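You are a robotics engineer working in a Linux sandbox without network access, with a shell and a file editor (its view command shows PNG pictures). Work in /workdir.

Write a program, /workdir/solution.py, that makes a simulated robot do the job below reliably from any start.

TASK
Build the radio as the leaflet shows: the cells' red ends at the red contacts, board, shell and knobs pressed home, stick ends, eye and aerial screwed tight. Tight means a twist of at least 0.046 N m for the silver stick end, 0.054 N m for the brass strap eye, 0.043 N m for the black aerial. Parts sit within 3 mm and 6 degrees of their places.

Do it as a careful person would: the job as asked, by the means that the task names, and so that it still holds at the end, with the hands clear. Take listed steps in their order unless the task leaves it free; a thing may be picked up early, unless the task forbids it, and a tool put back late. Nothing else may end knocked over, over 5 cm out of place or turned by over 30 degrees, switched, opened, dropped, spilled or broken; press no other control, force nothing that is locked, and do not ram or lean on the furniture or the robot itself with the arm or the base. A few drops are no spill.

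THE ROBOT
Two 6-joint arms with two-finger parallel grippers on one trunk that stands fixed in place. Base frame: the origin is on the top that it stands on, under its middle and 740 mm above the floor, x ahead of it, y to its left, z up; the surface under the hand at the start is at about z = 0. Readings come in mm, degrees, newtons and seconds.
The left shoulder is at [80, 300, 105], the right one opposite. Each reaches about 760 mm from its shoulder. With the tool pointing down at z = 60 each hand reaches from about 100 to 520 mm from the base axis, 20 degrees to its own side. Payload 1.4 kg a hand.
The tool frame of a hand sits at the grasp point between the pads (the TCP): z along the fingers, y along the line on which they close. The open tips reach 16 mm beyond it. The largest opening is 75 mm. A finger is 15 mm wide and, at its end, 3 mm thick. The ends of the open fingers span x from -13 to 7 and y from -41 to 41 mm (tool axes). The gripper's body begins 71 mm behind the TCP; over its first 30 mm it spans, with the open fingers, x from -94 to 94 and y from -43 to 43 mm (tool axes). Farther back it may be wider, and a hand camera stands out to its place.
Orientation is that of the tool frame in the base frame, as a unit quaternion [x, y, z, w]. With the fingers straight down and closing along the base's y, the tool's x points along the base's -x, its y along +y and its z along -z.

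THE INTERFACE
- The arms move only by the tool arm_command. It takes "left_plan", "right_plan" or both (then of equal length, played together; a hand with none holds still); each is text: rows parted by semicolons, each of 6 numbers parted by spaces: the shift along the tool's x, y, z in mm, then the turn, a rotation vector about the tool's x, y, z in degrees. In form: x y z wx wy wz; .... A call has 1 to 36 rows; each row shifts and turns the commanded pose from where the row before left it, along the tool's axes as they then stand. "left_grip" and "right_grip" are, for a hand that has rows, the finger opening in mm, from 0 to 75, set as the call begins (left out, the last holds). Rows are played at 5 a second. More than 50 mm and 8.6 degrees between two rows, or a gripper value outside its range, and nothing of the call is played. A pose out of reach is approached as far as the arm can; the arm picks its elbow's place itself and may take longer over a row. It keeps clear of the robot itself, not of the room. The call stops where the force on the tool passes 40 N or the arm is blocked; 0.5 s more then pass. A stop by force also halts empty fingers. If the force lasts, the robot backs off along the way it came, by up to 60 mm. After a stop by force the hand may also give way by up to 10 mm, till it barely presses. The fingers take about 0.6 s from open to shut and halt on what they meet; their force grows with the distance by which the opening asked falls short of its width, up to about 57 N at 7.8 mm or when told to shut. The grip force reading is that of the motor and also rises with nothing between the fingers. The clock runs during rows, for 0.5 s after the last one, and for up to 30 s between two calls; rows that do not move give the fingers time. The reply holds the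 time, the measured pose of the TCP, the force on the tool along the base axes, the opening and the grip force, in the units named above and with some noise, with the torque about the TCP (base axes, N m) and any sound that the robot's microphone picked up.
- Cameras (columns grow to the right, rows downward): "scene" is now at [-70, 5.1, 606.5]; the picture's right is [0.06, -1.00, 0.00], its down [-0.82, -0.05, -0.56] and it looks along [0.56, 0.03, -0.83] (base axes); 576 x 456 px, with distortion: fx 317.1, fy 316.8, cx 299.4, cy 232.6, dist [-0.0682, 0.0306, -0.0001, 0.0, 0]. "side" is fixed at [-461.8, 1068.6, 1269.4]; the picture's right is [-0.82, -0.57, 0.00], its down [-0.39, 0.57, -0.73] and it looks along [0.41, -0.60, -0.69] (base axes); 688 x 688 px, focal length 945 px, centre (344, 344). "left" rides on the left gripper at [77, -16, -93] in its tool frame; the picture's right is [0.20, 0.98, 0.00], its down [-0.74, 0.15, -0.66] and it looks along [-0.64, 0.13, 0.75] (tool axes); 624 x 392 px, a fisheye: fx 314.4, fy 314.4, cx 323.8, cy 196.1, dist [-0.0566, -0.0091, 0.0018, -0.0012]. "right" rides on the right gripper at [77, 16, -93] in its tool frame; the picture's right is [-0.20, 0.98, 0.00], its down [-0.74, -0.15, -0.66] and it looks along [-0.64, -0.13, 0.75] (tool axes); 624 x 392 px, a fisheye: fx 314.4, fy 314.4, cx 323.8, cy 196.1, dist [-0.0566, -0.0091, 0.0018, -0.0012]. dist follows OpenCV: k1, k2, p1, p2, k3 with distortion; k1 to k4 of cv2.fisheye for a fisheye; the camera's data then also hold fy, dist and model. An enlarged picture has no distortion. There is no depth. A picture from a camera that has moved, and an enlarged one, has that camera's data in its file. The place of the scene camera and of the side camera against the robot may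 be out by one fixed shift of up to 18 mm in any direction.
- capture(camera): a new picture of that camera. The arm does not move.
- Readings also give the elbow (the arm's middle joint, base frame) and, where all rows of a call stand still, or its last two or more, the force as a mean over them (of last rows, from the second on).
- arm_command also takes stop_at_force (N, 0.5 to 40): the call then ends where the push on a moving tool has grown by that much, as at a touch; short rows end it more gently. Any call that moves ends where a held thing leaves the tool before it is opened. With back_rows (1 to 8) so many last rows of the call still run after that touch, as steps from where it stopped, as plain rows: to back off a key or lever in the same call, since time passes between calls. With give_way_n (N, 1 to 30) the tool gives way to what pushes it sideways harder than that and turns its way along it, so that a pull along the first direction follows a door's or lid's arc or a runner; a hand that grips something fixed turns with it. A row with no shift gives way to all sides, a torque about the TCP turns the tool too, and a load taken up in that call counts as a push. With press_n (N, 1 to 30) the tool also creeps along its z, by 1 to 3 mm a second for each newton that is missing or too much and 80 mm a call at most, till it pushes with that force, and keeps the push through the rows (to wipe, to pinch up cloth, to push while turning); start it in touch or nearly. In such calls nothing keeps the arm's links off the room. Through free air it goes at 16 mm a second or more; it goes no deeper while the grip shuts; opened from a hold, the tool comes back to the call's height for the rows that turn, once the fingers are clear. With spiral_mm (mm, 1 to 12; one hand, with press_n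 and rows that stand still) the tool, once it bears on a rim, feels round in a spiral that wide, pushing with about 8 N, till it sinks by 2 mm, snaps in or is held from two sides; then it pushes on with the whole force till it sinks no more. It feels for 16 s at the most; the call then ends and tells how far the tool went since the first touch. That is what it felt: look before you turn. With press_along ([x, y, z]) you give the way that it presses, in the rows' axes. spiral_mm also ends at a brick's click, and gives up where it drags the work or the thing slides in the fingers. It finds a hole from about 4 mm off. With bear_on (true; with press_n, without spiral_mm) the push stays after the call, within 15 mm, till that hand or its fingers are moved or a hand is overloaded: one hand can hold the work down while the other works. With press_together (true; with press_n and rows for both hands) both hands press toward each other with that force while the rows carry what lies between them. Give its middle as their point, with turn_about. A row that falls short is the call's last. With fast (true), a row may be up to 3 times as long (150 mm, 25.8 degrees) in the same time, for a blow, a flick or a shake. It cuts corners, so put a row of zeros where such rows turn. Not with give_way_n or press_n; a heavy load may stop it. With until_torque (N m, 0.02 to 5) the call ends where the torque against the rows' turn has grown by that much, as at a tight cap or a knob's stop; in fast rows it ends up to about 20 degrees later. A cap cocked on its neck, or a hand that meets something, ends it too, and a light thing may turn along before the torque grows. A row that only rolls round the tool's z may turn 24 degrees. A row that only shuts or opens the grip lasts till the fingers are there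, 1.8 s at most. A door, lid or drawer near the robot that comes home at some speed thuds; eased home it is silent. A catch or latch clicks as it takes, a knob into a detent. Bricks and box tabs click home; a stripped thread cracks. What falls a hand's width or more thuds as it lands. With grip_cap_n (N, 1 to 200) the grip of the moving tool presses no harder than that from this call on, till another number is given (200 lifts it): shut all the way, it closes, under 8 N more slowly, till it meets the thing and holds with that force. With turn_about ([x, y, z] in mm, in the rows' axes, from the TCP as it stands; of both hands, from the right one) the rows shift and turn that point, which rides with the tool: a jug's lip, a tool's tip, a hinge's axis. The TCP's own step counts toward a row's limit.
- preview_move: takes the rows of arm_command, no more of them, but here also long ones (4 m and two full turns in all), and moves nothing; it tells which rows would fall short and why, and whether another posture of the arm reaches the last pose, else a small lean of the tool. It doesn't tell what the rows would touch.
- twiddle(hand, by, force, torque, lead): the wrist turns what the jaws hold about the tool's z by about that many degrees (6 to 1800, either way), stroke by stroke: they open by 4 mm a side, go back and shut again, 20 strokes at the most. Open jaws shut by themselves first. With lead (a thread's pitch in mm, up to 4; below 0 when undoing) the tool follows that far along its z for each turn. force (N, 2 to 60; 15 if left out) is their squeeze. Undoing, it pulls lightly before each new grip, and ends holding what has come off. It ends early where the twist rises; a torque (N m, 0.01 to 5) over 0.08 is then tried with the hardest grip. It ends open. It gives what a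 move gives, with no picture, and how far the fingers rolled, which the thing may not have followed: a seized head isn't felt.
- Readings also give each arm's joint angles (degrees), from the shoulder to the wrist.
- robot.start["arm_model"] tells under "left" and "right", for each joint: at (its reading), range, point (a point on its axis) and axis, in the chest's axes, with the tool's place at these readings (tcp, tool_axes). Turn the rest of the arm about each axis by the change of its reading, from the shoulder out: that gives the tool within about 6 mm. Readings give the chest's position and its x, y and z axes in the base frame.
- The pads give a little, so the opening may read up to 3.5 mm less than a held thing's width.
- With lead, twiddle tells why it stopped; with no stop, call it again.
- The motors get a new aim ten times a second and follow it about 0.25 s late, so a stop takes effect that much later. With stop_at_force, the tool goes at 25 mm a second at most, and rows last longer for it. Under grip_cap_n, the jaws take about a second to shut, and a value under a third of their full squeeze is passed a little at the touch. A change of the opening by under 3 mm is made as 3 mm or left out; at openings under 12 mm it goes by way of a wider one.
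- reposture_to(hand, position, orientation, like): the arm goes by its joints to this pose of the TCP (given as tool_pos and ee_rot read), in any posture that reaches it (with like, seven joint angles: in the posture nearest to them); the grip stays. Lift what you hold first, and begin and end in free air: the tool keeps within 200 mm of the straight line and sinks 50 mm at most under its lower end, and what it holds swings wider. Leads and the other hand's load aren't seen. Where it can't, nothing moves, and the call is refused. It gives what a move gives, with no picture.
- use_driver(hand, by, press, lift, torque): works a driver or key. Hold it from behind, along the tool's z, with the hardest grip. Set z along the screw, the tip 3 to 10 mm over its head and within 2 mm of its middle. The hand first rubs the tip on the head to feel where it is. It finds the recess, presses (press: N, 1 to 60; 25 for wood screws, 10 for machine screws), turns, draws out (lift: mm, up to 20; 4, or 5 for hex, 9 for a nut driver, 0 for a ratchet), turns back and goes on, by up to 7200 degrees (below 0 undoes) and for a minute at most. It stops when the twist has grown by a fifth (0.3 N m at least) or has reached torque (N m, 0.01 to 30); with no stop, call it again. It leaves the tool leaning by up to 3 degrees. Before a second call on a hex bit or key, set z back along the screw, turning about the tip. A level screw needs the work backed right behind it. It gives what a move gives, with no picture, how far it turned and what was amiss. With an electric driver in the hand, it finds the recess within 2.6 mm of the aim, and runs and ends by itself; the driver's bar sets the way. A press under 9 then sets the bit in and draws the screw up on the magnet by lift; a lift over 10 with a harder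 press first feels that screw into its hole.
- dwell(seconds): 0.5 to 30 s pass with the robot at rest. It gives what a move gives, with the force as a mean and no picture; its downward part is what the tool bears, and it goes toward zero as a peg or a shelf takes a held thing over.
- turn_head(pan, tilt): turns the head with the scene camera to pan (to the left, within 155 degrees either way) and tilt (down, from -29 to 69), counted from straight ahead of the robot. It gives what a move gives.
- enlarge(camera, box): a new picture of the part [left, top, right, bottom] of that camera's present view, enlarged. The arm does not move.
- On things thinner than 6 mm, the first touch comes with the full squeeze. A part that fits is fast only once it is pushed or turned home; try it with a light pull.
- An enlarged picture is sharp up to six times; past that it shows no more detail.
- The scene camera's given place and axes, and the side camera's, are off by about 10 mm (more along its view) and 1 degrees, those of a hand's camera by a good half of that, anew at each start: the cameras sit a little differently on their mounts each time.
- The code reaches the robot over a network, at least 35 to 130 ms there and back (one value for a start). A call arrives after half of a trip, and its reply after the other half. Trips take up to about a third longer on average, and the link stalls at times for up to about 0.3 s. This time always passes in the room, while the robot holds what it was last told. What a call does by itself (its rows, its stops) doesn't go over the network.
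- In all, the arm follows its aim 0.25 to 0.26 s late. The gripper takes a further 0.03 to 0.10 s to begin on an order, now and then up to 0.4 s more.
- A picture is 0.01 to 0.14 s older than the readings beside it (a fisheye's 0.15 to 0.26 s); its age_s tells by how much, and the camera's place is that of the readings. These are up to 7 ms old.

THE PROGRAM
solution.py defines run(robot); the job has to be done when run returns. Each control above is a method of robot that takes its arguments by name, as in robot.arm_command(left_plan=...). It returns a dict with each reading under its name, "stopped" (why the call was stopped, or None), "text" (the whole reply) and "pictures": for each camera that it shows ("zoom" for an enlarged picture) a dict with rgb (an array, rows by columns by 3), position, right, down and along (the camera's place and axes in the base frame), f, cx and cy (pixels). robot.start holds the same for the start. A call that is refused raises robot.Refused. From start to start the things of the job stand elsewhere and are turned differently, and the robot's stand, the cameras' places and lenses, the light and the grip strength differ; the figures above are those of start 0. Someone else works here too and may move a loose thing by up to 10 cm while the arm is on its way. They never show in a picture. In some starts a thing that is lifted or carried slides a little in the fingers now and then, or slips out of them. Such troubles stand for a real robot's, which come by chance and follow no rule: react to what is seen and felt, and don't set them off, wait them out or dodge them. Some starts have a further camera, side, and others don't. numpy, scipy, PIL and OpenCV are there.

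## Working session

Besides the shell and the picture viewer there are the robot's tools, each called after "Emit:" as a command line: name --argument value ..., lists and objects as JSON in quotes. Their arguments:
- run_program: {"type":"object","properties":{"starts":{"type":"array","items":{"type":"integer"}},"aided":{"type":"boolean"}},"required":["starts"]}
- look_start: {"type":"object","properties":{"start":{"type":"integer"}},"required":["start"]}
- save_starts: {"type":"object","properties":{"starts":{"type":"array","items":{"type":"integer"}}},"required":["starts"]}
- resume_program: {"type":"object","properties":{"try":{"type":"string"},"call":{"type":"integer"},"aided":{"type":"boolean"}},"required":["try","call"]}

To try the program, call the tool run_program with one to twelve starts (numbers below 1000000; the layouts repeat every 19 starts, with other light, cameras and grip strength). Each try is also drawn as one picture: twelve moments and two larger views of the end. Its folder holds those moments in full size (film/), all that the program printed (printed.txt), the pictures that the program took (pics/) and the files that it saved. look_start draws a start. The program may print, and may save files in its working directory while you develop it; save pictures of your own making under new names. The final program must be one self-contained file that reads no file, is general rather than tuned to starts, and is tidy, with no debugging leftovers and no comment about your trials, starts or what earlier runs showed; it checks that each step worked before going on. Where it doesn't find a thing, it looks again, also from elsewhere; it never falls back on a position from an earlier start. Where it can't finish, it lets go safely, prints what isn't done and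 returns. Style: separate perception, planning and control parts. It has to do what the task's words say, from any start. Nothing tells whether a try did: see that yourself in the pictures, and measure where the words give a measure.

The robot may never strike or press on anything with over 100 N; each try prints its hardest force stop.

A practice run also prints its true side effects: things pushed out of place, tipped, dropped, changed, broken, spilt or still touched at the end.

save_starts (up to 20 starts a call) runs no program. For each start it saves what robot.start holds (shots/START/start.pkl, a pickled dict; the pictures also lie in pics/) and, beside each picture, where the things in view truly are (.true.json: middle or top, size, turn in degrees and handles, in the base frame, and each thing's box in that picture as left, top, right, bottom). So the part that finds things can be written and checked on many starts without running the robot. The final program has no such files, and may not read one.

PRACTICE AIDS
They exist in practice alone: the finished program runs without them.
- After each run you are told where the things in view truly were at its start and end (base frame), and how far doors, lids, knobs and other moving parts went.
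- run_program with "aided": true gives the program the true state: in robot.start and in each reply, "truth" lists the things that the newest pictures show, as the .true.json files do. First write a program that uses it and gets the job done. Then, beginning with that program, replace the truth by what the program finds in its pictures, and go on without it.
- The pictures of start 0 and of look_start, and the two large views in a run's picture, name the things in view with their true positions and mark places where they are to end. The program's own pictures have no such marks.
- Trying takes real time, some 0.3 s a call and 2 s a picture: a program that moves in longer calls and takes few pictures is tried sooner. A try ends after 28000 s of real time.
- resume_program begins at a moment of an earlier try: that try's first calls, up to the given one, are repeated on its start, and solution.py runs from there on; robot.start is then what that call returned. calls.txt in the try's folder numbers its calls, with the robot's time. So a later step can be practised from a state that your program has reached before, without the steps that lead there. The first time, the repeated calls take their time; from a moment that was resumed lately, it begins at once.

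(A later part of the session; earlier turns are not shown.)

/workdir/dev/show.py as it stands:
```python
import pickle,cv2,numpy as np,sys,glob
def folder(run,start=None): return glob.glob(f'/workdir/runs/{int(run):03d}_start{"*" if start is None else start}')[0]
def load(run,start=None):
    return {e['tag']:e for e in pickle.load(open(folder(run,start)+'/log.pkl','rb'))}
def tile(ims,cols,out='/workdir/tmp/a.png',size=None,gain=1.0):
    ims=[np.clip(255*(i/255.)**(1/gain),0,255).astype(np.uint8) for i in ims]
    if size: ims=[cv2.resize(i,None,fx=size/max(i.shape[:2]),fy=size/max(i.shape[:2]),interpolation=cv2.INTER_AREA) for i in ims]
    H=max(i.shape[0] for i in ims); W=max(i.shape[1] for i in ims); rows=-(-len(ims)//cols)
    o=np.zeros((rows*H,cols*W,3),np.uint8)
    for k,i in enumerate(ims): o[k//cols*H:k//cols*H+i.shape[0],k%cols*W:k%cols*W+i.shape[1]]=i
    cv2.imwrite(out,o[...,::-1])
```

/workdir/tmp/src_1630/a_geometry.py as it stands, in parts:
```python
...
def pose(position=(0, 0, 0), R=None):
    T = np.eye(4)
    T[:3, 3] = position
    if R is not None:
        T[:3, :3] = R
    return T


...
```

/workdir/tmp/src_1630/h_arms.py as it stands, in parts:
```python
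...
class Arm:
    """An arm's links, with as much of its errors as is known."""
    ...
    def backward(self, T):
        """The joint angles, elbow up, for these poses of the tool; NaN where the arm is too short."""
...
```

```bash
cd /workdir; cat src/h_arms.py src/i_calibration.py; cat dev/hooks.py dev/fake.py
```

```text
# ======================================================================
# Arms: kinematics
#
# Joint angles q are turn, shoulder, elbow, wrist pitch, wrist yaw and
# roll. All functions here take whole arrays of postures or poses.
# ======================================================================

JOINT_RANGE = np.array([[-148, -88, 2, -88, 2, -118], [173, 118, 175, 88, 178, 118]], float)


def turns_about(axis, angles):
    """Rotation matrices about axis 0, 1 or 2."""
    a, b = (axis + 1) % 3, (axis + 2) % 3
    R = np.zeros(np.shape(angles) + (3, 3))
    R[..., axis, axis] = 1
    R[..., a, a] = R[..., b, b] = np.cos(np.radians(angles))
    R[..., b, a] = np.sin(np.radians(angles))
    R[..., a, b] = -R[..., b, a]
    return R


def poses(positions, R):
    T = np.zeros(positions.shape[:-1] + (4, 4))
    T[..., :3, :3], T[..., :3, 3], T[..., 3, 3] = R, positions, 1
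    return T


def joint_margin(q):
    """Degrees left to the nearest end of a joint's range; far below zero if out of reach."""
    return np.nan_to_num(np.minimum(q - JOINT_RANGE[0], JOINT_RANGE[1] - q).min(axis=-1), nan=-99)


class Arm:
    """An arm's links, with as much of its errors as is known."""

    SHOULDER, TCP = np.array([20.0, 0, 105]), np.array([-44.0, 0, -166.3])
    UPPER, FOREARM, BEND, WRIST = 264.0, 252.24, 13.76, 74.0
    MASSES = (1.3, 1.0, 0.5, 0.4, 0.7)  # kg, of the links after the shoulder

    def __init__(self, side, errors=np.zeros((4, 6))):
        self.side = side
        self.sign = 1 if side == 'right' else -1
        self.set_errors(errors)

    def set_errors(self, errors):
        """Rows: the joints' offsets, their sag per N m, the step of the camera's mount and that of the base."""
        self.offsets, self.softness, self.mount_step, base_step = errors
        self.base, self.base_axes = np.array([60, -300 * self.sign, 0]) + base_step[:3], turn(base_step[3:])

    def chain(self, q):
        """The places of shoulder, elbow and the two wrist joints, the axes of all joints, and the tool's pose."""
        q = np.moveaxis(q + self.offsets, -1, 0)
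        turned = self.base_axes @ turns_about(2, self.sign * q[0])
        shoulder = self.base + turned @ self.SHOULDER
        elbow = shoulder + self.UPPER * (turned @ turns_about(1, q[1]))[..., 2]
        wrist = elbow + self.FOREARM * (turned @ turns_about(1, q[1] + q[2] - self.BEND))[..., 2]
        pitched = turned @ turns_about(1, q[1] + q[2] + q[3] - 180)
        palm = wrist - self.WRIST * pitched[..., 2]
        yawed = pitched @ turns_about(0, self.sign * (90 - q[4]))
        rolled = yawed @ turns_about(2, -self.sign * q[5])
        axes = [self.sign * turned[..., 2]] + 3 * [turned[..., 1]] + [-self.sign * pitched[..., 0], -self.sign * yawed[..., 2]]
        return [shoulder, elbow, wrist, palm], axes, poses(palm + rolled @ self.TCP, rolled @ DOWN)

    def forward(self, q):
        return self.chain(q)[2]

    def levers(self, q, point):
        """For each joint, the shift of a point of the tool and the tool's turn that a degree of it makes."""
        joints, axes, _ = self.chain(q)
        return np.c_[np.radians(np.cross(axes, point - np.array([self.base, *joints, joints[-1]]))), axes]

    def shape(self, q):
        """A rough hull of the arm in this posture."""
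        joints, _, T = self.chain(q)
        ball = np.array(list(itertools.product((-1, 0, 1), repeat=3)), float)
        ends = [joint + 48 * unit(ball) for joint in joints]
        ends.append(apply(T, ball * (110, 50, 65) + (0, 0, -45)))
        hull = Shape()
        for link in itertools.pairwise(ends):
            hull.solid(np.vstack(link))
        return hull

    def backward(self, T):
        """The joint angles, elbow up, for these poses of the tool; NaN where the arm is too short."""
        R = self.base_axes.T @ T[..., :3, :3] @ DOWN
        palm = (T[..., :3, 3] - self.base) @ self.base_axes - R @ self.TCP
        swing = np.degrees(np.arctan2(palm[..., 1], palm[..., 0]))
        M = turns_about(2, -swing) @ R
        pitch = np.arctan2(M[..., 0, 2], M[..., 2, 2])
        out = np.hypot(palm[..., 0], palm[..., 1]) + self.WRIST * np.sin(pitch) - self.SHOULDER[0]
        up = palm[..., 2] + self.WRIST * np.cos(pitch) - self.SHOULDER[2]
        cosine = (out ** 2 + up ** 2 - self.UPPER ** 2 - self.FOREARM ** 2) / (2 * self.UPPER * self.FOREARM)
        bend = np.arccos(np.where(np.abs(cosine) <= 1, cosine, np.nan))
        lift = np.arctan2(out, up) - np.arctan2(self.FOREARM * np.sin(bend), self.UPPER + self.FOREARM * np.cos(bend))
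        lift, bend = np.degrees(lift), np.degrees(bend) + self.BEND
        yaw = 90 + self.sign * np.degrees(np.arcsin(np.clip(M[..., 1, 2], -1, 1)))
        roll = -self.sign * np.degrees(np.arctan2(M[..., 1, 0], M[..., 1, 1]))
        pitch = np.degrees(pitch) + 180 - lift - bend
        return np.stack([self.sign * swing, lift, bend, pitch, yaw, roll], axis=-1) - self.offsets

    def sag(self, q):
        """How far each joint gives under the arm's own weight."""
        (shoulder, elbow, wrist, palm), axes, T = self.chain(q)
        centres = [(shoulder + elbow) / 2, (elbow + wrist) / 2, wrist, palm, (T @ [-40, 0, -100, 1])[..., :3]]
        torques = [0 * palm[..., 0]]
        for k, joint in enumerate([shoulder, elbow, wrist, palm, palm]):
            lever = sum(mass * (centre - joint) for mass, centre in zip(self.MASSES[k:], centres[k:]))
            torques.append((axes[k + 1] * np.cross(lever, -9.81e-3 * Z)).sum(axis=-1))
        return self.softness * np.stack(torques, axis=-1)


# ======================================================================
# Arms: correcting the readings by sight
# ======================================================================

def carried(T):
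    """The matrix that turns a small step of a frame into the step of pose T, which rides on that frame."""
    back = T[:3, :3].T
    return np.block([[back, np.radians(back @ np.cross(np.eye(3), T[:3, 3]).T)], [np.zeros((3, 3)), back]])


class Calibration:
    """The errors of both arms and the place of the radio, estimated together from the hands' cameras."""

    USUAL_ERRORS = [(0, 0.2, 0, 0, 0, 0), (0, 0.04, 0.06, 0.34, 1.05, 0.2), (0, 0, 0, 0, 0, 0), (0, 0, -0.8, 0, -0.8, 0)]
    ERROR_SPREADS = [(0.7, 0.5, 0.7, 1.6, 1.8, 1.8), (0.01, 0.03, 0.06, 0.1, 0.25, 0.3), (6, 6, 6, 0.7, 0.7, 0.7),
                     (6, 4, 1.2, 0.3, 0.35, 0.01)]
    USUAL = np.r_[np.ravel(2 * USUAL_ERRORS), 0, 0, 0]
    SPREADS = np.r_[np.ravel(2 * ERROR_SPREADS), 25, 25, 2]
    UNEXPLAINED = np.diag(np.repeat((0.3, 0.07), 3) ** 2)

    def __init__(self, stated_mounts):
        """stated_mounts gives for each arm the pose of its camera in the tool's frame, as the robot tells it."""
        self.stated_mounts, self.arms = stated_mounts, list(stated_mounts)
        self.rough_radio = np.eye(4)
        self.covariance = np.diag(self.SPREADS ** 2)
        self.views = []
        self._adopt(self.USUAL)

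    def _places(self, arm):
        return 24 * self.arms.index(arm) + np.arange(24).reshape(4, 6)

    def _adopt(self, values):
        self.values = values
        for arm in self.arms:
            arm.set_errors(values[self._places(arm)])

    def mount(self, arm):
        return stepped(self.stated_mounts[arm], arm.mount_step)

    @property
    def radio(self):
        x, y, yaw = self.values[-3:]
        return self.rough_radio @ pose((x, y, 0), rot_z(yaw))

    def _expected(self, arm, read):
        """The camera's pose against the radio at these joint readings, or against the tool if there are none."""
        if read is None:
            return self.mount(arm)
        return inverse(self.radio) @ arm.forward(read + arm.sag(read)) @ self.mount(arm)

    def slopes(self, arm, read):
        """How the expected pose of the camera steps with each of the estimated values."""
        values, centre = self.values, self._expected(arm, read)
        slopes = np.zeros(centre.shape[:-2] + (6, len(values)))
        for k in [*self._places(arm).ravel(), -3, -2, -1]:
            self._adopt(values + 0.01 * np.eye(len(values))[k])
            D = np.linalg.solve(centre, self._expected(arm, read))
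            slopes[..., k] = np.concatenate([D[..., :3, 3], np.degrees(D[..., [2, 0, 1], [1, 2, 0]])], axis=-1) / 0.01
        self._adopt(values)
        return slopes

    def add_view(self, arm, read, camera, fit):
        """Takes in a fit of the radio, or of the fingers if read is None, made with the camera at this pose."""
        seen = inverse(fit.T) @ camera
        covariance = np.linalg.inv(fit.information + 1e-3 * np.eye(6))
        if read is None:
            covariance += np.diag([0.6, 0.2, 0.8, 0.2, 0.2, 0.3]) ** 2
        covariance = carried(seen) @ covariance @ carried(seen).T + self.UNEXPLAINED * (read is not None)
        self.views.append((arm, read, seen, np.linalg.inv(covariance)))
        slopes = [self.slopes(*view[:2]) for view in self.views]
        for _ in range(3):
            information, gradient = np.diag(self.SPREADS ** -2), (self.USUAL - self.values) / self.SPREADS ** 2
            for (arm, read, seen, weight), slope in zip(self.views, slopes):
                miss = step_between(self._expected(arm, read), seen)
                weight = weight / max(1, miss @ weight @ miss / 30) ** 0.5
                information += slope.T @ weight @ slope
                gradient += slope.T @ weight @ miss
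            self.covariance = np.linalg.inv(information)
            self._adopt(self.values + self.covariance @ gradient)

    def doubt(self, slopes):
        """How much a view with these slopes would tell."""
        spread = slopes @ self.covariance @ slopes.swapaxes(-1, -2) + self.UNEXPLAINED
        return np.linalg.slogdet(spread)[1] - np.linalg.slogdet(self.UNEXPLAINED)[1]
for _n in ('find_bench','calibrate','line_up','take','set_down','insert','carry_over','aim','enter','survey','hunt','press_home','start_thread','tighten','push_down','fasten','finish','check','recover','stand_clear'):
    if hasattr(Builder,_n): traced(Builder,_n)
@after(G,'find_radio')
def _(r,pic,guess,*a): note('radio fit',round(r.support,2),step_between(guess,r.T)); shot(pic,[(BACK,r.T)],f'radio {r.support:.2f}',pic.hiders); keep('radio',pic,fit=(r.T,r.support,r.information))
@after(G,'find_fingers')
def _(r,pics,ws):
    for f,p,w in zip(r,pics,ws): note('fingers',w,round(f.support,2),step_between(np.eye(4),f.T)); shot(p,[(finger_shape(w),f.T)],f'fingers {f.support:.2f}'); keep(f'fingers{int(w)}',p,fit=(f.T,f.support,f.information),w=w)
@after(Builder,'calibrate')
def _(r,b,arm,*a):
    c=b.rig.calibration; note('cal',c.values[c._places(arm)].ravel(),'radio',c.radio[:3,3],round(heading(c.radio[:,0]),2))
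    note('resid',np.array([step_between(c._expected(a,rd),seen) for a,rd,seen,_ in c.views if a is arm and rd is not None]).std(0))
    pickle.dump(dict(mounts=[c.stated_mounts[a] for a in c.arms],rough=c.rough_radio,values=c.values,views=[(c.arms.index(v[0]),)+v[1:4] for v in c.views],),open('cal.pkl','wb'))
_pic=Hand.picture
def _p(s,*a):
    STATE['pic']=_pic(s,*a); return STATE['pic']
Hand.picture=_p
_look=Builder.look_at
def _l(b,hand,part,*a):
    T0=part.T
    try: return _look(b,hand,part,*a)
    finally:
        pic=STATE['pic']; K=part.kind; keep('look',pic,kind=K.name,T0=T0,T1=part.T)
        if part.T is None: shot(pic,[(K.shape,T0)],'LOST',pic.hiders)
        else:
            f=fit_shape([pic],K.shape,part.T,belief(part.T,.01,.01),[pic.hiders],(1,)); s=judge(pic,K,f,pic.hiders).score
            note('saw',K.name,round(s,2),apply(part.T,K.middle).round(1),'up',part.T[2,:3],'vs truth',off_truth(K,part.T)); shot(pic,[(K.shape,part.T)],f'look {s:.2f}',pic.hiders)
Builder.look_at=_l
@after(G,'fit_held')
def _(r,pic,K,T,tol):
    tool,hiders=pic.tool,pic.hiders; note('held',K.name,round(r.score,2),'moved',tool[:3,:3].T@(apply(r.T,K.middle)-apply(T,K.middle)),step_between(T,r.T)[3:],'vs truth',off_truth(K,r.T)); shot(pic,[(K.shape,r.T)],f'held {r.score:.2f}',hiders); keep('held',pic,kind=K.name,T0=T,T1=r.T)
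@after(Builder,'sight_radio')
def _(r,b,pic,point,*a):
    note('radio seen off by',apply(r@inverse(b.bench.radio),point)-point,step_between(b.bench.radio,r)[3:],'' if r is not b.bench.radio else 'NOFIT'); STATE['radio']=r
_spic=Rig.scene_picture
def _sp(s,*a):
    STATE['pic']=_spic(s,*a); return STATE['pic']
Rig.scene_picture=_sp
@after(Builder,'sight_seated')
def _(r,b,view,part):
    note('seated',part.kind.name,r[0],round(r[1],2),'seat vs truth',off_truth(part.kind,part.T)); pic=STATE['pic']; T=STATE['radio']@inverse(b.bench.radio)@part.T
    shot(pic,[(part.kind.shape,T)],f'check {r[1]:.2f}',pic.hiders); keep('check',pic,kind=part.kind.name,T1=T)
@after(Builder,'sight_load')
def _(r,b,seat):
    a,h=r; k=b.load.part.kind; note('MISS',k.name,(a-h)[:3,3],turn_vector(a[:3,:3]@h[:3,:3].T))
@after(G,'next_aim')
def _(r,c,ray):
    if c: note('next aim',r,'ray',unit(ray))
@after(Bench,'search')
def _(r,b,*a):
    note('found',[(p.kind.name,apply(p.T,p.kind.middle).round().tolist()) for p in b.placed() if not p.sure and p.seat is None],'LOST',[p.kind.name for p in b.lost()])
    for p in b.placed():
        if p.seat is None and STATE.get('surveys'): shot(STATE['builder'].rig.scene_picture(apply(p.T,p.kind.middle),p.kind.radius+30),[(p.kind.shape,p.T)],p.kind.name) if not p.sure and p.T is not STATE['known'].get(p) else 0
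    STATE['surveys']=1; STATE['known']={p:p.T for p in b.parts}
_bi=build_in
def build_in(b,kind,seat):
    note('STEP',kind.name,seat); store(b)
    try: return _bi(b,kind,seat)
    except Setback as e: note('FAILED',kind.name,e); print(STATE['n'],kind.name,seat,e); raise
_ready=get_ready
def get_ready(b):
    if G.get('SAVED'): return restore(b)
    a=[t['centre'] for t in STATE['truth'] or [] if 'aerial' in t['name']]
    _ready(b)
    if a: STATE['to_true']=pose([a[0][0]-140,a[0][1]+150,8.],rot_z(-90))@inverse(b.bench.radio)
@after(G,'plan_leg')
def _(r,part,*a):
    note('leg',r and f'{r.arm.side} slant {r.grasp.slant} last {r.last} cost {r.cost:.1f} take {r.take[:3,3].round()} put {r.put[:3,3].round()} q {r.arm.backward(r.take).round()}')

def store(b):
    os.makedirs('state',exist_ok=True); c=b.rig.calibration
    d=dict(mounts=list(c.stated_mounts.values()),rough=c.rough_radio,values=c.values,cov=c.covariance,views=[(c.arms.index(v[0]),)+v[1:] for v in c.views],radio=b.bench.radio,
           parts=[(p.T,p.seat,p.sure,p.fast,p.turned) for p in b.bench.parts],parked=[h.parked for h in b.rig.hands.values()],to_true=STATE.get('to_true'),n=STATE['n'],readings={k:v for k,v in b.rig.readings.items() if k not in('pictures','truth')},
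           leaflet=b.bench.leaflet[1],lenses=[h.lens.__dict__ for h in b.rig.hands.values()]+[b.rig.scene_lens.__dict__],cam=b.rig.scene_camera)
    pickle.dump(d,open(f'state/{STATE["n"]:04d}.pkl','wb'))
def restore(b):
    d=pickle.loads(SAVED); c=b.rig.calibration; c.stated_mounts=dict(zip(c.arms,d['mounts'])); c.rough_radio=d['rough']; c._adopt(d['values']); c.covariance=d['cov']; c.views=[(c.arms[v[0]],)+v[1:] for v in d['views']]
    b.bench=Bench(c.arms,d['radio']); b.rig.readings=d['readings']; STATE['n']=d['n']; b.rig.scene_camera=d['cam']
    if d['to_true'] is not None: STATE['to_true']=d['to_true']
    for p,v in zip(b.bench.parts,d['parts']): p.T,p.seat,p.sure,p.fast,p.turned=v
    b.bench.leaflet=(LEAFLET_STAND,d['leaflet'])
    for h,v in zip(b.rig.hands.values(),d['parked']): h.parked=v

@after(Hand,'twist')
def _(r,*a,**k): note('twist',round(r[0]),r[1])
"""kinematic stand-in, to catch plain errors: python dev/fake.py LAYOUT"""
exec(open("/workdir/dev/lib.py").read())
exec(open('/workdir/dev/truth.py').read())
import pickle,time
L=int(sys.argv[1]); start=pickle.load(open(f'/workdir/shots/{L}/start.pkl','rb'))
class Fake:
    class Refused(Exception): pass
    def __init__(s):
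        s.start=start; s.r={k:v for k,v in start.items() if k!='pictures'}; s.n=0; s.t=0; s.turn=0
    def reply(s,**k): s.n+=1; return {**s.r,'stopped':None,'text':'','pictures':{},**k}
    def arm_command(s,**k):
        stop=None; text=''
        for side in ('left','right'):
            if side+'_plan' not in k: continue
            T=pose(s.r[side+'_tool_pos'],Rotation.from_quat(s.r[side+'_ee_rot']).as_matrix()); rows=[np.array(r.split(),float) for r in k[side+'_plan'].split(';')]
            assert len(rows)<=36; s.t+=.2*len(rows)+.6
            for r in rows:
                assert norm(r[:3])<=50 and norm(r[3:])<=8.6,r
                T=stepped(T,r)
                if joint_margin(Arm(side).backward(T))<0: print('out of reach',side); text='out of reach'; break
                if 'until_torque' in k:
                    s.turn+=r[5]
                    if s.turn>1080: stop='torque'; break
            s.r[side+'_tool_pos']=T[:3,3]; s.r[side+'_ee_rot']=Rotation.from_matrix(T[:3,:3]).as_quat()
            if side+'_grip' in k: s.r[side+'_width']=max(k[side+'_grip'],WIDTH[0] if 'grip_cap_n' in k else 0)
        if k.get('press_n',0)>=16: text='heard: snap'
        return s.reply(stopped=stop,text=text)
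    def enlarge(s,camera,box):
        assert box[2]-box[0]>4 and box[3]-box[1]>4,box
        d=dict(start['pictures'][camera])
        if camera!='scene':
            h=[h for h in b.rig.hands.values() if h.arm.side==camera][0]; T=h.read_pose@b.rig.calibration.stated_mounts[h.arm]
            d.update(position=T[:3,3],right=T[:3,0],down=T[:3,1],along=T[:3,2])
        s.n+=1; return dict(text='',stopped=None,pictures={'zoom':d})
    def preview_move(s,**k): return dict(text='',stopped=None)
WIDTH=[0]
fit_resting=lambda p,k,T,*a: Sighting(T,.9);  locate=lambda *a: Sighting(np.eye(4),0.); fit_held=lambda p,k,T,*a: Sighting(T,.9)
fit_shape=lambda p,s,T,*a,**k: Fit(T,.9,100,np.eye(6))
judge=lambda p,k,f,*a: Sighting(f.T,.9); locate=lambda p,k,near,*a: Sighting(pose(near),0.)
R=Fake(); b=Builder(R); b.bench=real_bench(L); b.bench.arms=list(b.rig.hands); b.rig.calibration.rough_radio=b.bench.radio
_take=Builder.take
def take(s,part,leg): WIDTH[0]=leg.grasp.width; R.turn=0; print('   leg',leg.arm.side,leg.grasp.slant,leg.last,round(leg.cost,1)); return _take(s,part,leg)
Builder.take=take; Builder.survey=lambda s:s.park_both()
_bi=build_in
def build_in(b,kind,seat):
    print(kind.name,R.n,round(R.t))
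    try: _bi(b,kind,seat)
    except Setback as e: print('SETBACK',e); raise
b.park_both(); build(b); b.stand_clear()
print(R.n,R.t)
```

```bash
cd /workdir; cat src/g_map.py; cat tmp/x13.py
```

```text
# ======================================================================
# Perception: what stands where
# ======================================================================

CLEARLY_SEEN, FOUND = 0.62, 0.38  # scores of a sighting


class HeightMap:
    """The height of whatever stands on the table, in cells of a millimetre."""

    ORIGIN, SIZE = np.array([-150, -700]), (1000, 1550)
    MARGINS = (1, 3, 6, 12, 18, 24)

    def __init__(self, things):
        """things lists (shape, pose) pairs."""
        self.heights = np.zeros(self.SIZE, np.float32)
        solids = [apply(T, corners) for shape, T in things for corners in shape.solids]
        for corners in sorted(solids, key=lambda c: c[:, 2].max()):
            outline = cv2.convexHull(np.round(16 * (corners[:, :2] - self.ORIGIN)[:, ::-1]).astype(np.int32))
            cv2.fillConvexPoly(self.heights, outline, float(corners[:, 2].max()), shift=4)

    @staticmethod
    def _disc(radius):
        return cv2.getStructuringElement(cv2.MORPH_ELLIPSE, (2 * radius + 1,) * 2)

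    def _widened(self):
        layers = [self.heights]
        for growth in np.diff(np.r_[0, self.MARGINS]):
            layers.append(cv2.dilate(layers[-1], self._disc(growth)))
        return np.array(layers[1:])

    def _narrowed(self):
        return cv2.erode(self.heights, self._disc(2))

    def _cells(self, points):
        return tuple(np.clip((points[..., k] - self.ORIGIN[k] + 0.5).astype(int), 0, self.SIZE[k] - 1) for k in (0, 1))

    def height(self, points, level):
        """The greatest height within the margin of this level around each point."""
        return self._widened[(np.minimum(level, len(self.MARGINS) - 1), *self._cells(points))]

    def floor(self, points):
        """The height of what is wide enough to carry a part at these points."""
        return self._narrowed[self._cells(points)]


@dataclass(eq=False)
class Part:
    kind: Kind
    T: np.ndarray = None  # None while it is in a hand or its place is unknown
    seat: int = None      # which of its kind's seats it has been put on
    sure: bool = True     # false until a hand's camera has seen how it lies
    fast: bool = False    # it is on its seat, and pressed home or screwed tight if it has to be
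    turned: float = 0.0   # degrees by which it has been screwed on
    last_T: np.ndarray = None  # where it was lost from sight; that place is kept clear until it is found

    def lose(self):
        self.T, self.last_T = None, self.T

    def loosen(self):
        self.seat, self.fast, self.sure, self.turned = None, False, False, 0.0


class Bench:
    """The table with the arms, the radio, the leaflet and the parts."""

    def __init__(self, arms, radio):
        self.arms, self.radio = arms, radio
        self.leaflet = (leaflet_shape(760)[1], radio @ LEAFLET_PLACE)  # until it is found, wherever it might stand
        self.parts = [Part(kind) for kind in LEAFLET_ORDER for _ in kind.seats]
        self.misses = []     # (kind, point) wherever a close look has not found what was expected
        self.reserved = []   # points near which nothing is to be set down
        self.last_seen = []  # the point at which a part was last lost from sight, if any

    def seat_pose(self, kind, seat):
        return self.radio @ kind.seats[seat]

    def placed(self, *without):
        return [part for part in self.parts if part.T is not None and part not in without]

    def loose(self, kind):
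        return [part for part in self.placed() if part.kind is kind and part.seat is None]

    def heights(self, *without):
        fixed = [(MAT, self.radio), (BACK, self.radio), (WALLS, self.radio), (STAND, np.eye(4)), self.leaflet]
        unseen = [(part.kind.shape, part.last_T) for part in self.parts if part.last_T is not None]
        return HeightMap(fixed + unseen + [(part.kind.shape, part.T) for part in self.placed(*without)])

    def ground(self):
        """The heights of what a loose part can rest on."""
        seated = [(part.kind.shape, part.T) for part in self.placed() if part.seat is not None]
        return HeightMap([(MAT, self.radio), (BACK, self.radio)] + seated)

    def hiders(self, picture, point, radius, without=None):
        """What may stand between a picture's camera and a ball around this point."""
        def in_the_way(centre, size):
            sight = point - picture.eye
            along = np.clip((centre - picture.eye) @ sight / (sight @ sight), 0, 1)
            return norm(picture.eye + along * sight - centre) < size + radius
        things = [(part.kind.shape, part.T, 1.0) for part in self.placed(without)
                  if in_the_way(apply(part.T, part.kind.middle), part.kind.radius)]
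        if without is not BACK and in_the_way(self.radio[:3, 3], 120):
            things.append((BACK, self.radio, 1.0))
        return things + picture.hiders

    def on_table(self, points):
        """For each point: is it on the part of the table where loose things can lie?"""
        x, y = apply(inverse(self.radio), points)[..., :2].T
        return (np.abs(x) < 600) & (y < 330) & (points[..., 0] > 30)

    def likely_places(self, pictures, kind):
        """Points at which the pictures have a patch that could be a part of this kind, the most telling first."""
        known = [(BACK, self.radio), (JIG, self.radio), self.leaflet] + [(part.kind.shape, part.T) for part in self.placed()]
        places = []
        for picture in pictures:
            pixels, strengths = colour_patches(picture, kind, known, [(STAND, np.eye(4))] + [h[:2] for h in picture.hiders])
            points = picture.at_height(pixels, MAT_TOP + 10)
            places += [place for place, fine in zip(zip(strengths, points), self.on_table(points)) if fine]
        chosen = []
        for _, point in sorted(places, key=lambda place: -place[0]):
            if all(norm(point - other) > 0.7 * kind.radius for other in chosen):
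                chosen.append(point)
        return chosen

    def sight(self, picture, part, near, reach):
        """The best reading of a picture as this part, resting within reach of a point."""
        kind, ground = part.kind, self.ground()
        hiders = self.hiders(picture, near, kind.radius, without=part)
        others = [(other.kind.shape, other.T) for other in self.placed(part)]
        sighting = locate(picture, kind, near, reach, ground, hiders, others)
        sighting.score *= min(1, share_in_view(picture, kind.shape, sighting.T, hiders) / 0.7)
        return sighting

    def confirm(self, view):
        """Forgets the places of those loose parts that are no longer seen there. view(point, radius) takes a picture."""
        for part in [part for part in self.placed() if part.seat is None]:
            kind, centre = part.kind, apply(part.T, part.kind.middle)
            picture = view(centre, 2 * kind.radius + 15)
            if share_in_view(picture, kind.shape, part.T, self.hiders(picture, centre, kind.radius, part)) > 0.5:
                sighting = self.sight(picture, part, centre, kind.radius / 2)
                if sighting.score < FOUND:
                    part.lose()
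                elif norm(apply(sighting.T, kind.middle) - centre) > 5:
                    part.T, part.sure = sighting.T, False

    def search(self, view, overviews):
        """Finds the parts whose places are unknown. view(point, radius) takes a closer picture."""
        tried = {}
        for count, least in ((2, CLEARLY_SEEN), (5, CLEARLY_SEEN), (14, FOUND)):
            for part in sorted(self.lost(), key=lambda part: SEARCH_ORDER.index(part.kind)):
                kind, best = part.kind, Sighting(None, least)
                for point in self.likely_places(overviews, kind)[:count]:
                    key = (kind, *np.round(point))
                    if key not in tried:
                        tried[key] = self.sight(view(point, 2 * kind.radius + 15), part, point, kind.radius / 2)
                    if tried[key].score > best.score and self.has_room(kind, tried[key].T):
                        best = tried[key]
                    if best.score > CLEARLY_SEEN:
                        break
                if best.T is not None:
                    part.T, part.last_T, part.sure = best.T, None, False

    def lost(self):
        return [part for part in self.parts if part.T is None]

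    def miss(self, part):
        centre = apply(part.T, part.kind.middle)
        part.lose()
        self.misses.append((part.kind, centre))
        self.last_seen = [centre]

    def has_room(self, kind, T, without=None):
        """Can a part of this kind be at pose T, where no other is and where it has not been missed before?"""
        centre = apply(T, kind.middle)
        if any(missed is kind and norm(point - centre) < 12 for missed, point in self.misses):
            return False
        return all(part.kind.shape.distance(apply(inverse(part.T), centre[None]))[0] > 3 for part in self.placed(without))
exec(open('/workdir/dev/lib.py').read())
for s in (0,1,3,6,12,14,15):
    d=pickle.load(open(f'shots/{s}/start.pkl','rb')); m=d['arm_model']
    if s==0: print(str(m['left'])[:700])
    out=[]
    for side in ('left','right'):
        j=m[side]['joints'][0] if 'joints' in m[side] else m[side]
        T=pose(d[side+'_tool_pos'],Rotation.from_quat(d[side+'_ee_rot']).as_matrix())
        out+=[j['point'],T[:3,3],(Arm(side).backward(T)-d[side+'_joint angles']).round(1)]
    print(s,*out,d['chest position'],d['pictures']['scene']['position'])
```

```bash
cd /workdir; export PYTHONPATH=$PYTHONPATH:/workdir/dev OMP_NUM_THREADS=1 OPENBLAS_NUM_THREADS=1
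cat > tmp/x13.py <<'E'
exec(open('/workdir/dev/lib.py').read())
for s in (0,1,3,6,12,14,15):
    d=pickle.load(open(f'shots/{s}/start.pkl','rb')); m=d['arm_model']
    if s==0: print(str(m['left'])[:900])
    out=[]
    for side in ('left','right'):
        T=pose(d[side+'_tool_pos'],Rotation.from_quat(d[side+'_ee_rot']).as_matrix())
        out+=[m[side]['point'][0],T[:3,3],(Arm(side).backward(T)-np.delete(d[side+'_joint angles'],2)).round(1)]
    print(s,*out,d['chest position'],d['pictures']['scene']['position'])
E
python tmp/x13.py 2>&1 | head -30; grep -n "STAND\b" src/*.py | head; grep -n -A12 "^STAND" src/c_parts.py | head -30
```

```text
{'at': [0.21, 24.79, 0.0, 72.61, 82.3, 89.69, 0.49], 'range': [[-148.0, 173.0], [-88.0, 118.0], [0.0, 0.0], [2.0, 175.0], [-88.0, 88.0], [2.0, 178.0], [-118.0, 118.0]], 'point': [[60.0, 300.0, -40.9], [80.0, 299.9, 0.0], [80.0, 299.9, 0.0], [190.7, 299.5, 239.7], [441.4, 298.6, 267.7], [481.3, 298.4, 193.9], [441.9, 298.4, 158.4]], 'axis': [[0.0, 0.0, -1.0], [0.0037, 1.0, 0.0], [0.0, 0.0, 0.0], [0.0037, 1.0, 0.0], [0.0037, 1.0, 0.0], [1.0, -0.0037, 0.0052], [-0.0052, 0.0054, 1.0]], 'slides': [False, False, False, False, False, False, False], 'tcp': [398.6, 297.5, 27.1], 'tool_axes': [[-1.0, -0.0048, -0.0052], [-0.0048, 1.0, -0.0054], [0.0052, -0.0054, -1.0]]}
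0 [60.0, 300.0, -40.9] [398.6 297.4 132. ] [ 0.  -0.1  0.1 -0.1 -0.   0. ] [60.0, -300.0, -40.9] [ 397.9 -297.6  131.1] [-0.  -0.  -0.1  0.1 -0.   0. ] [-0.0, 0.1, 104.9] [-70.    5.1 606.5]
1 [60.0, 300.0, -40.9] [397.2 296.9 136.9] [ 0.  -0.   0.   0.1 -0.   0.1] [60.0, -300.0, -40.9] [ 397.4 -297.7  131.9] [-0.   0.  -0.  -0.1 -0.  -0. ] [-0.1, 0.2, 104.8] [-66.1  25.2 614.5]
3 [60.0, 300.0, -40.9] [399.5 297.3 123.1] [ 0.   0.  -0.1  0.1 -0.  -0. ] [60.0, -300.0, -40.9] [ 397.1 -297.7  130. ] [-0.  -0.1  0.  -0.1 -0.  -0. ] [-0.1, 0.0, 105.1] [-65.2  18.7 613.7]
6 [60.0, 300.0, -40.9] [399.3 297.6 115.1] [ 0.  -0.  -0.   0.  -0.   0.1] [60.0, -300.0, -40.9] [ 399.6 -297.4  130.5] [ 0.   0.  -0.1  0.1 -0.   0. ] [-0.1, 0.0, 105.1] [-67.6   1.1 609. ]
12 [60.0, 300.0, -40.9] [397.6 297.6 133.1] [ 0.   0.1 -0.   0.1 -0.   0.1] [60.0, -300.0, -40.9] [ 398.8 -297.6  131.1] [-0.  -0.   0.  -0.  -0.  -0.1] [-0.1, -0.1, 105.0] [-74.1  22.7 605.2]
14 [60.0, 300.0, -40.9] [399.3 297.6 122.2] [-0.   0.1 -0.1  0.1 -0.   0. ] [60.0, -300.0, -40.9] [ 397.5 -297.7  129.8] [ 0.   0.  -0.1  0.  -0.   0. ] [-0.2, -0.2, 104.9] [-74.5  24.1 605.2]
15 [60.0, 300.0, -40.9] [399.3 297.2 112.2] [ 0.  -0.1  0.1 -0.  -0.1 -0.1] [60.0, -300.0, -40.9] [ 399.9 -297.3  131.1] [ 0.  -0.  -0.1  0.  -0.   0.1] [-0.2, -0.0, 104.8] [-89.2  29.5 594.6]
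src/c_parts.py:223:JIG, BACK, STAND = jig_shape(), back_shape(), stand_shape()
src/c_parts.py:226:LEAFLET, LEAFLET_STAND = leaflet_shape(430)
src/g_map.py:89:        fixed = [(MAT, self.radio), (BACK, self.radio), (WALLS, self.radio), (STAND, np.eye(4)), self.leaflet]
src/g_map.py:120:            pixels, strengths = colour_patches(picture, kind, known, [(STAND, np.eye(4))] + [h[:2] for h in picture.hiders])
src/n_skills.py:113:            self.bench.leaflet = LEAFLET_STAND, fit.T
```

```bash
cd /workdir; ls runs | tail -20
```

```text
021_start66
022_start67
022_start68
022_start69
022_start70
022_start71
022_start72
022_start73
022_start74
022_start75
022_start82
023_start77
023_start78
023_start80
023_start84
023_start87
023_start89
023_start91
023_start92
024_start4
```

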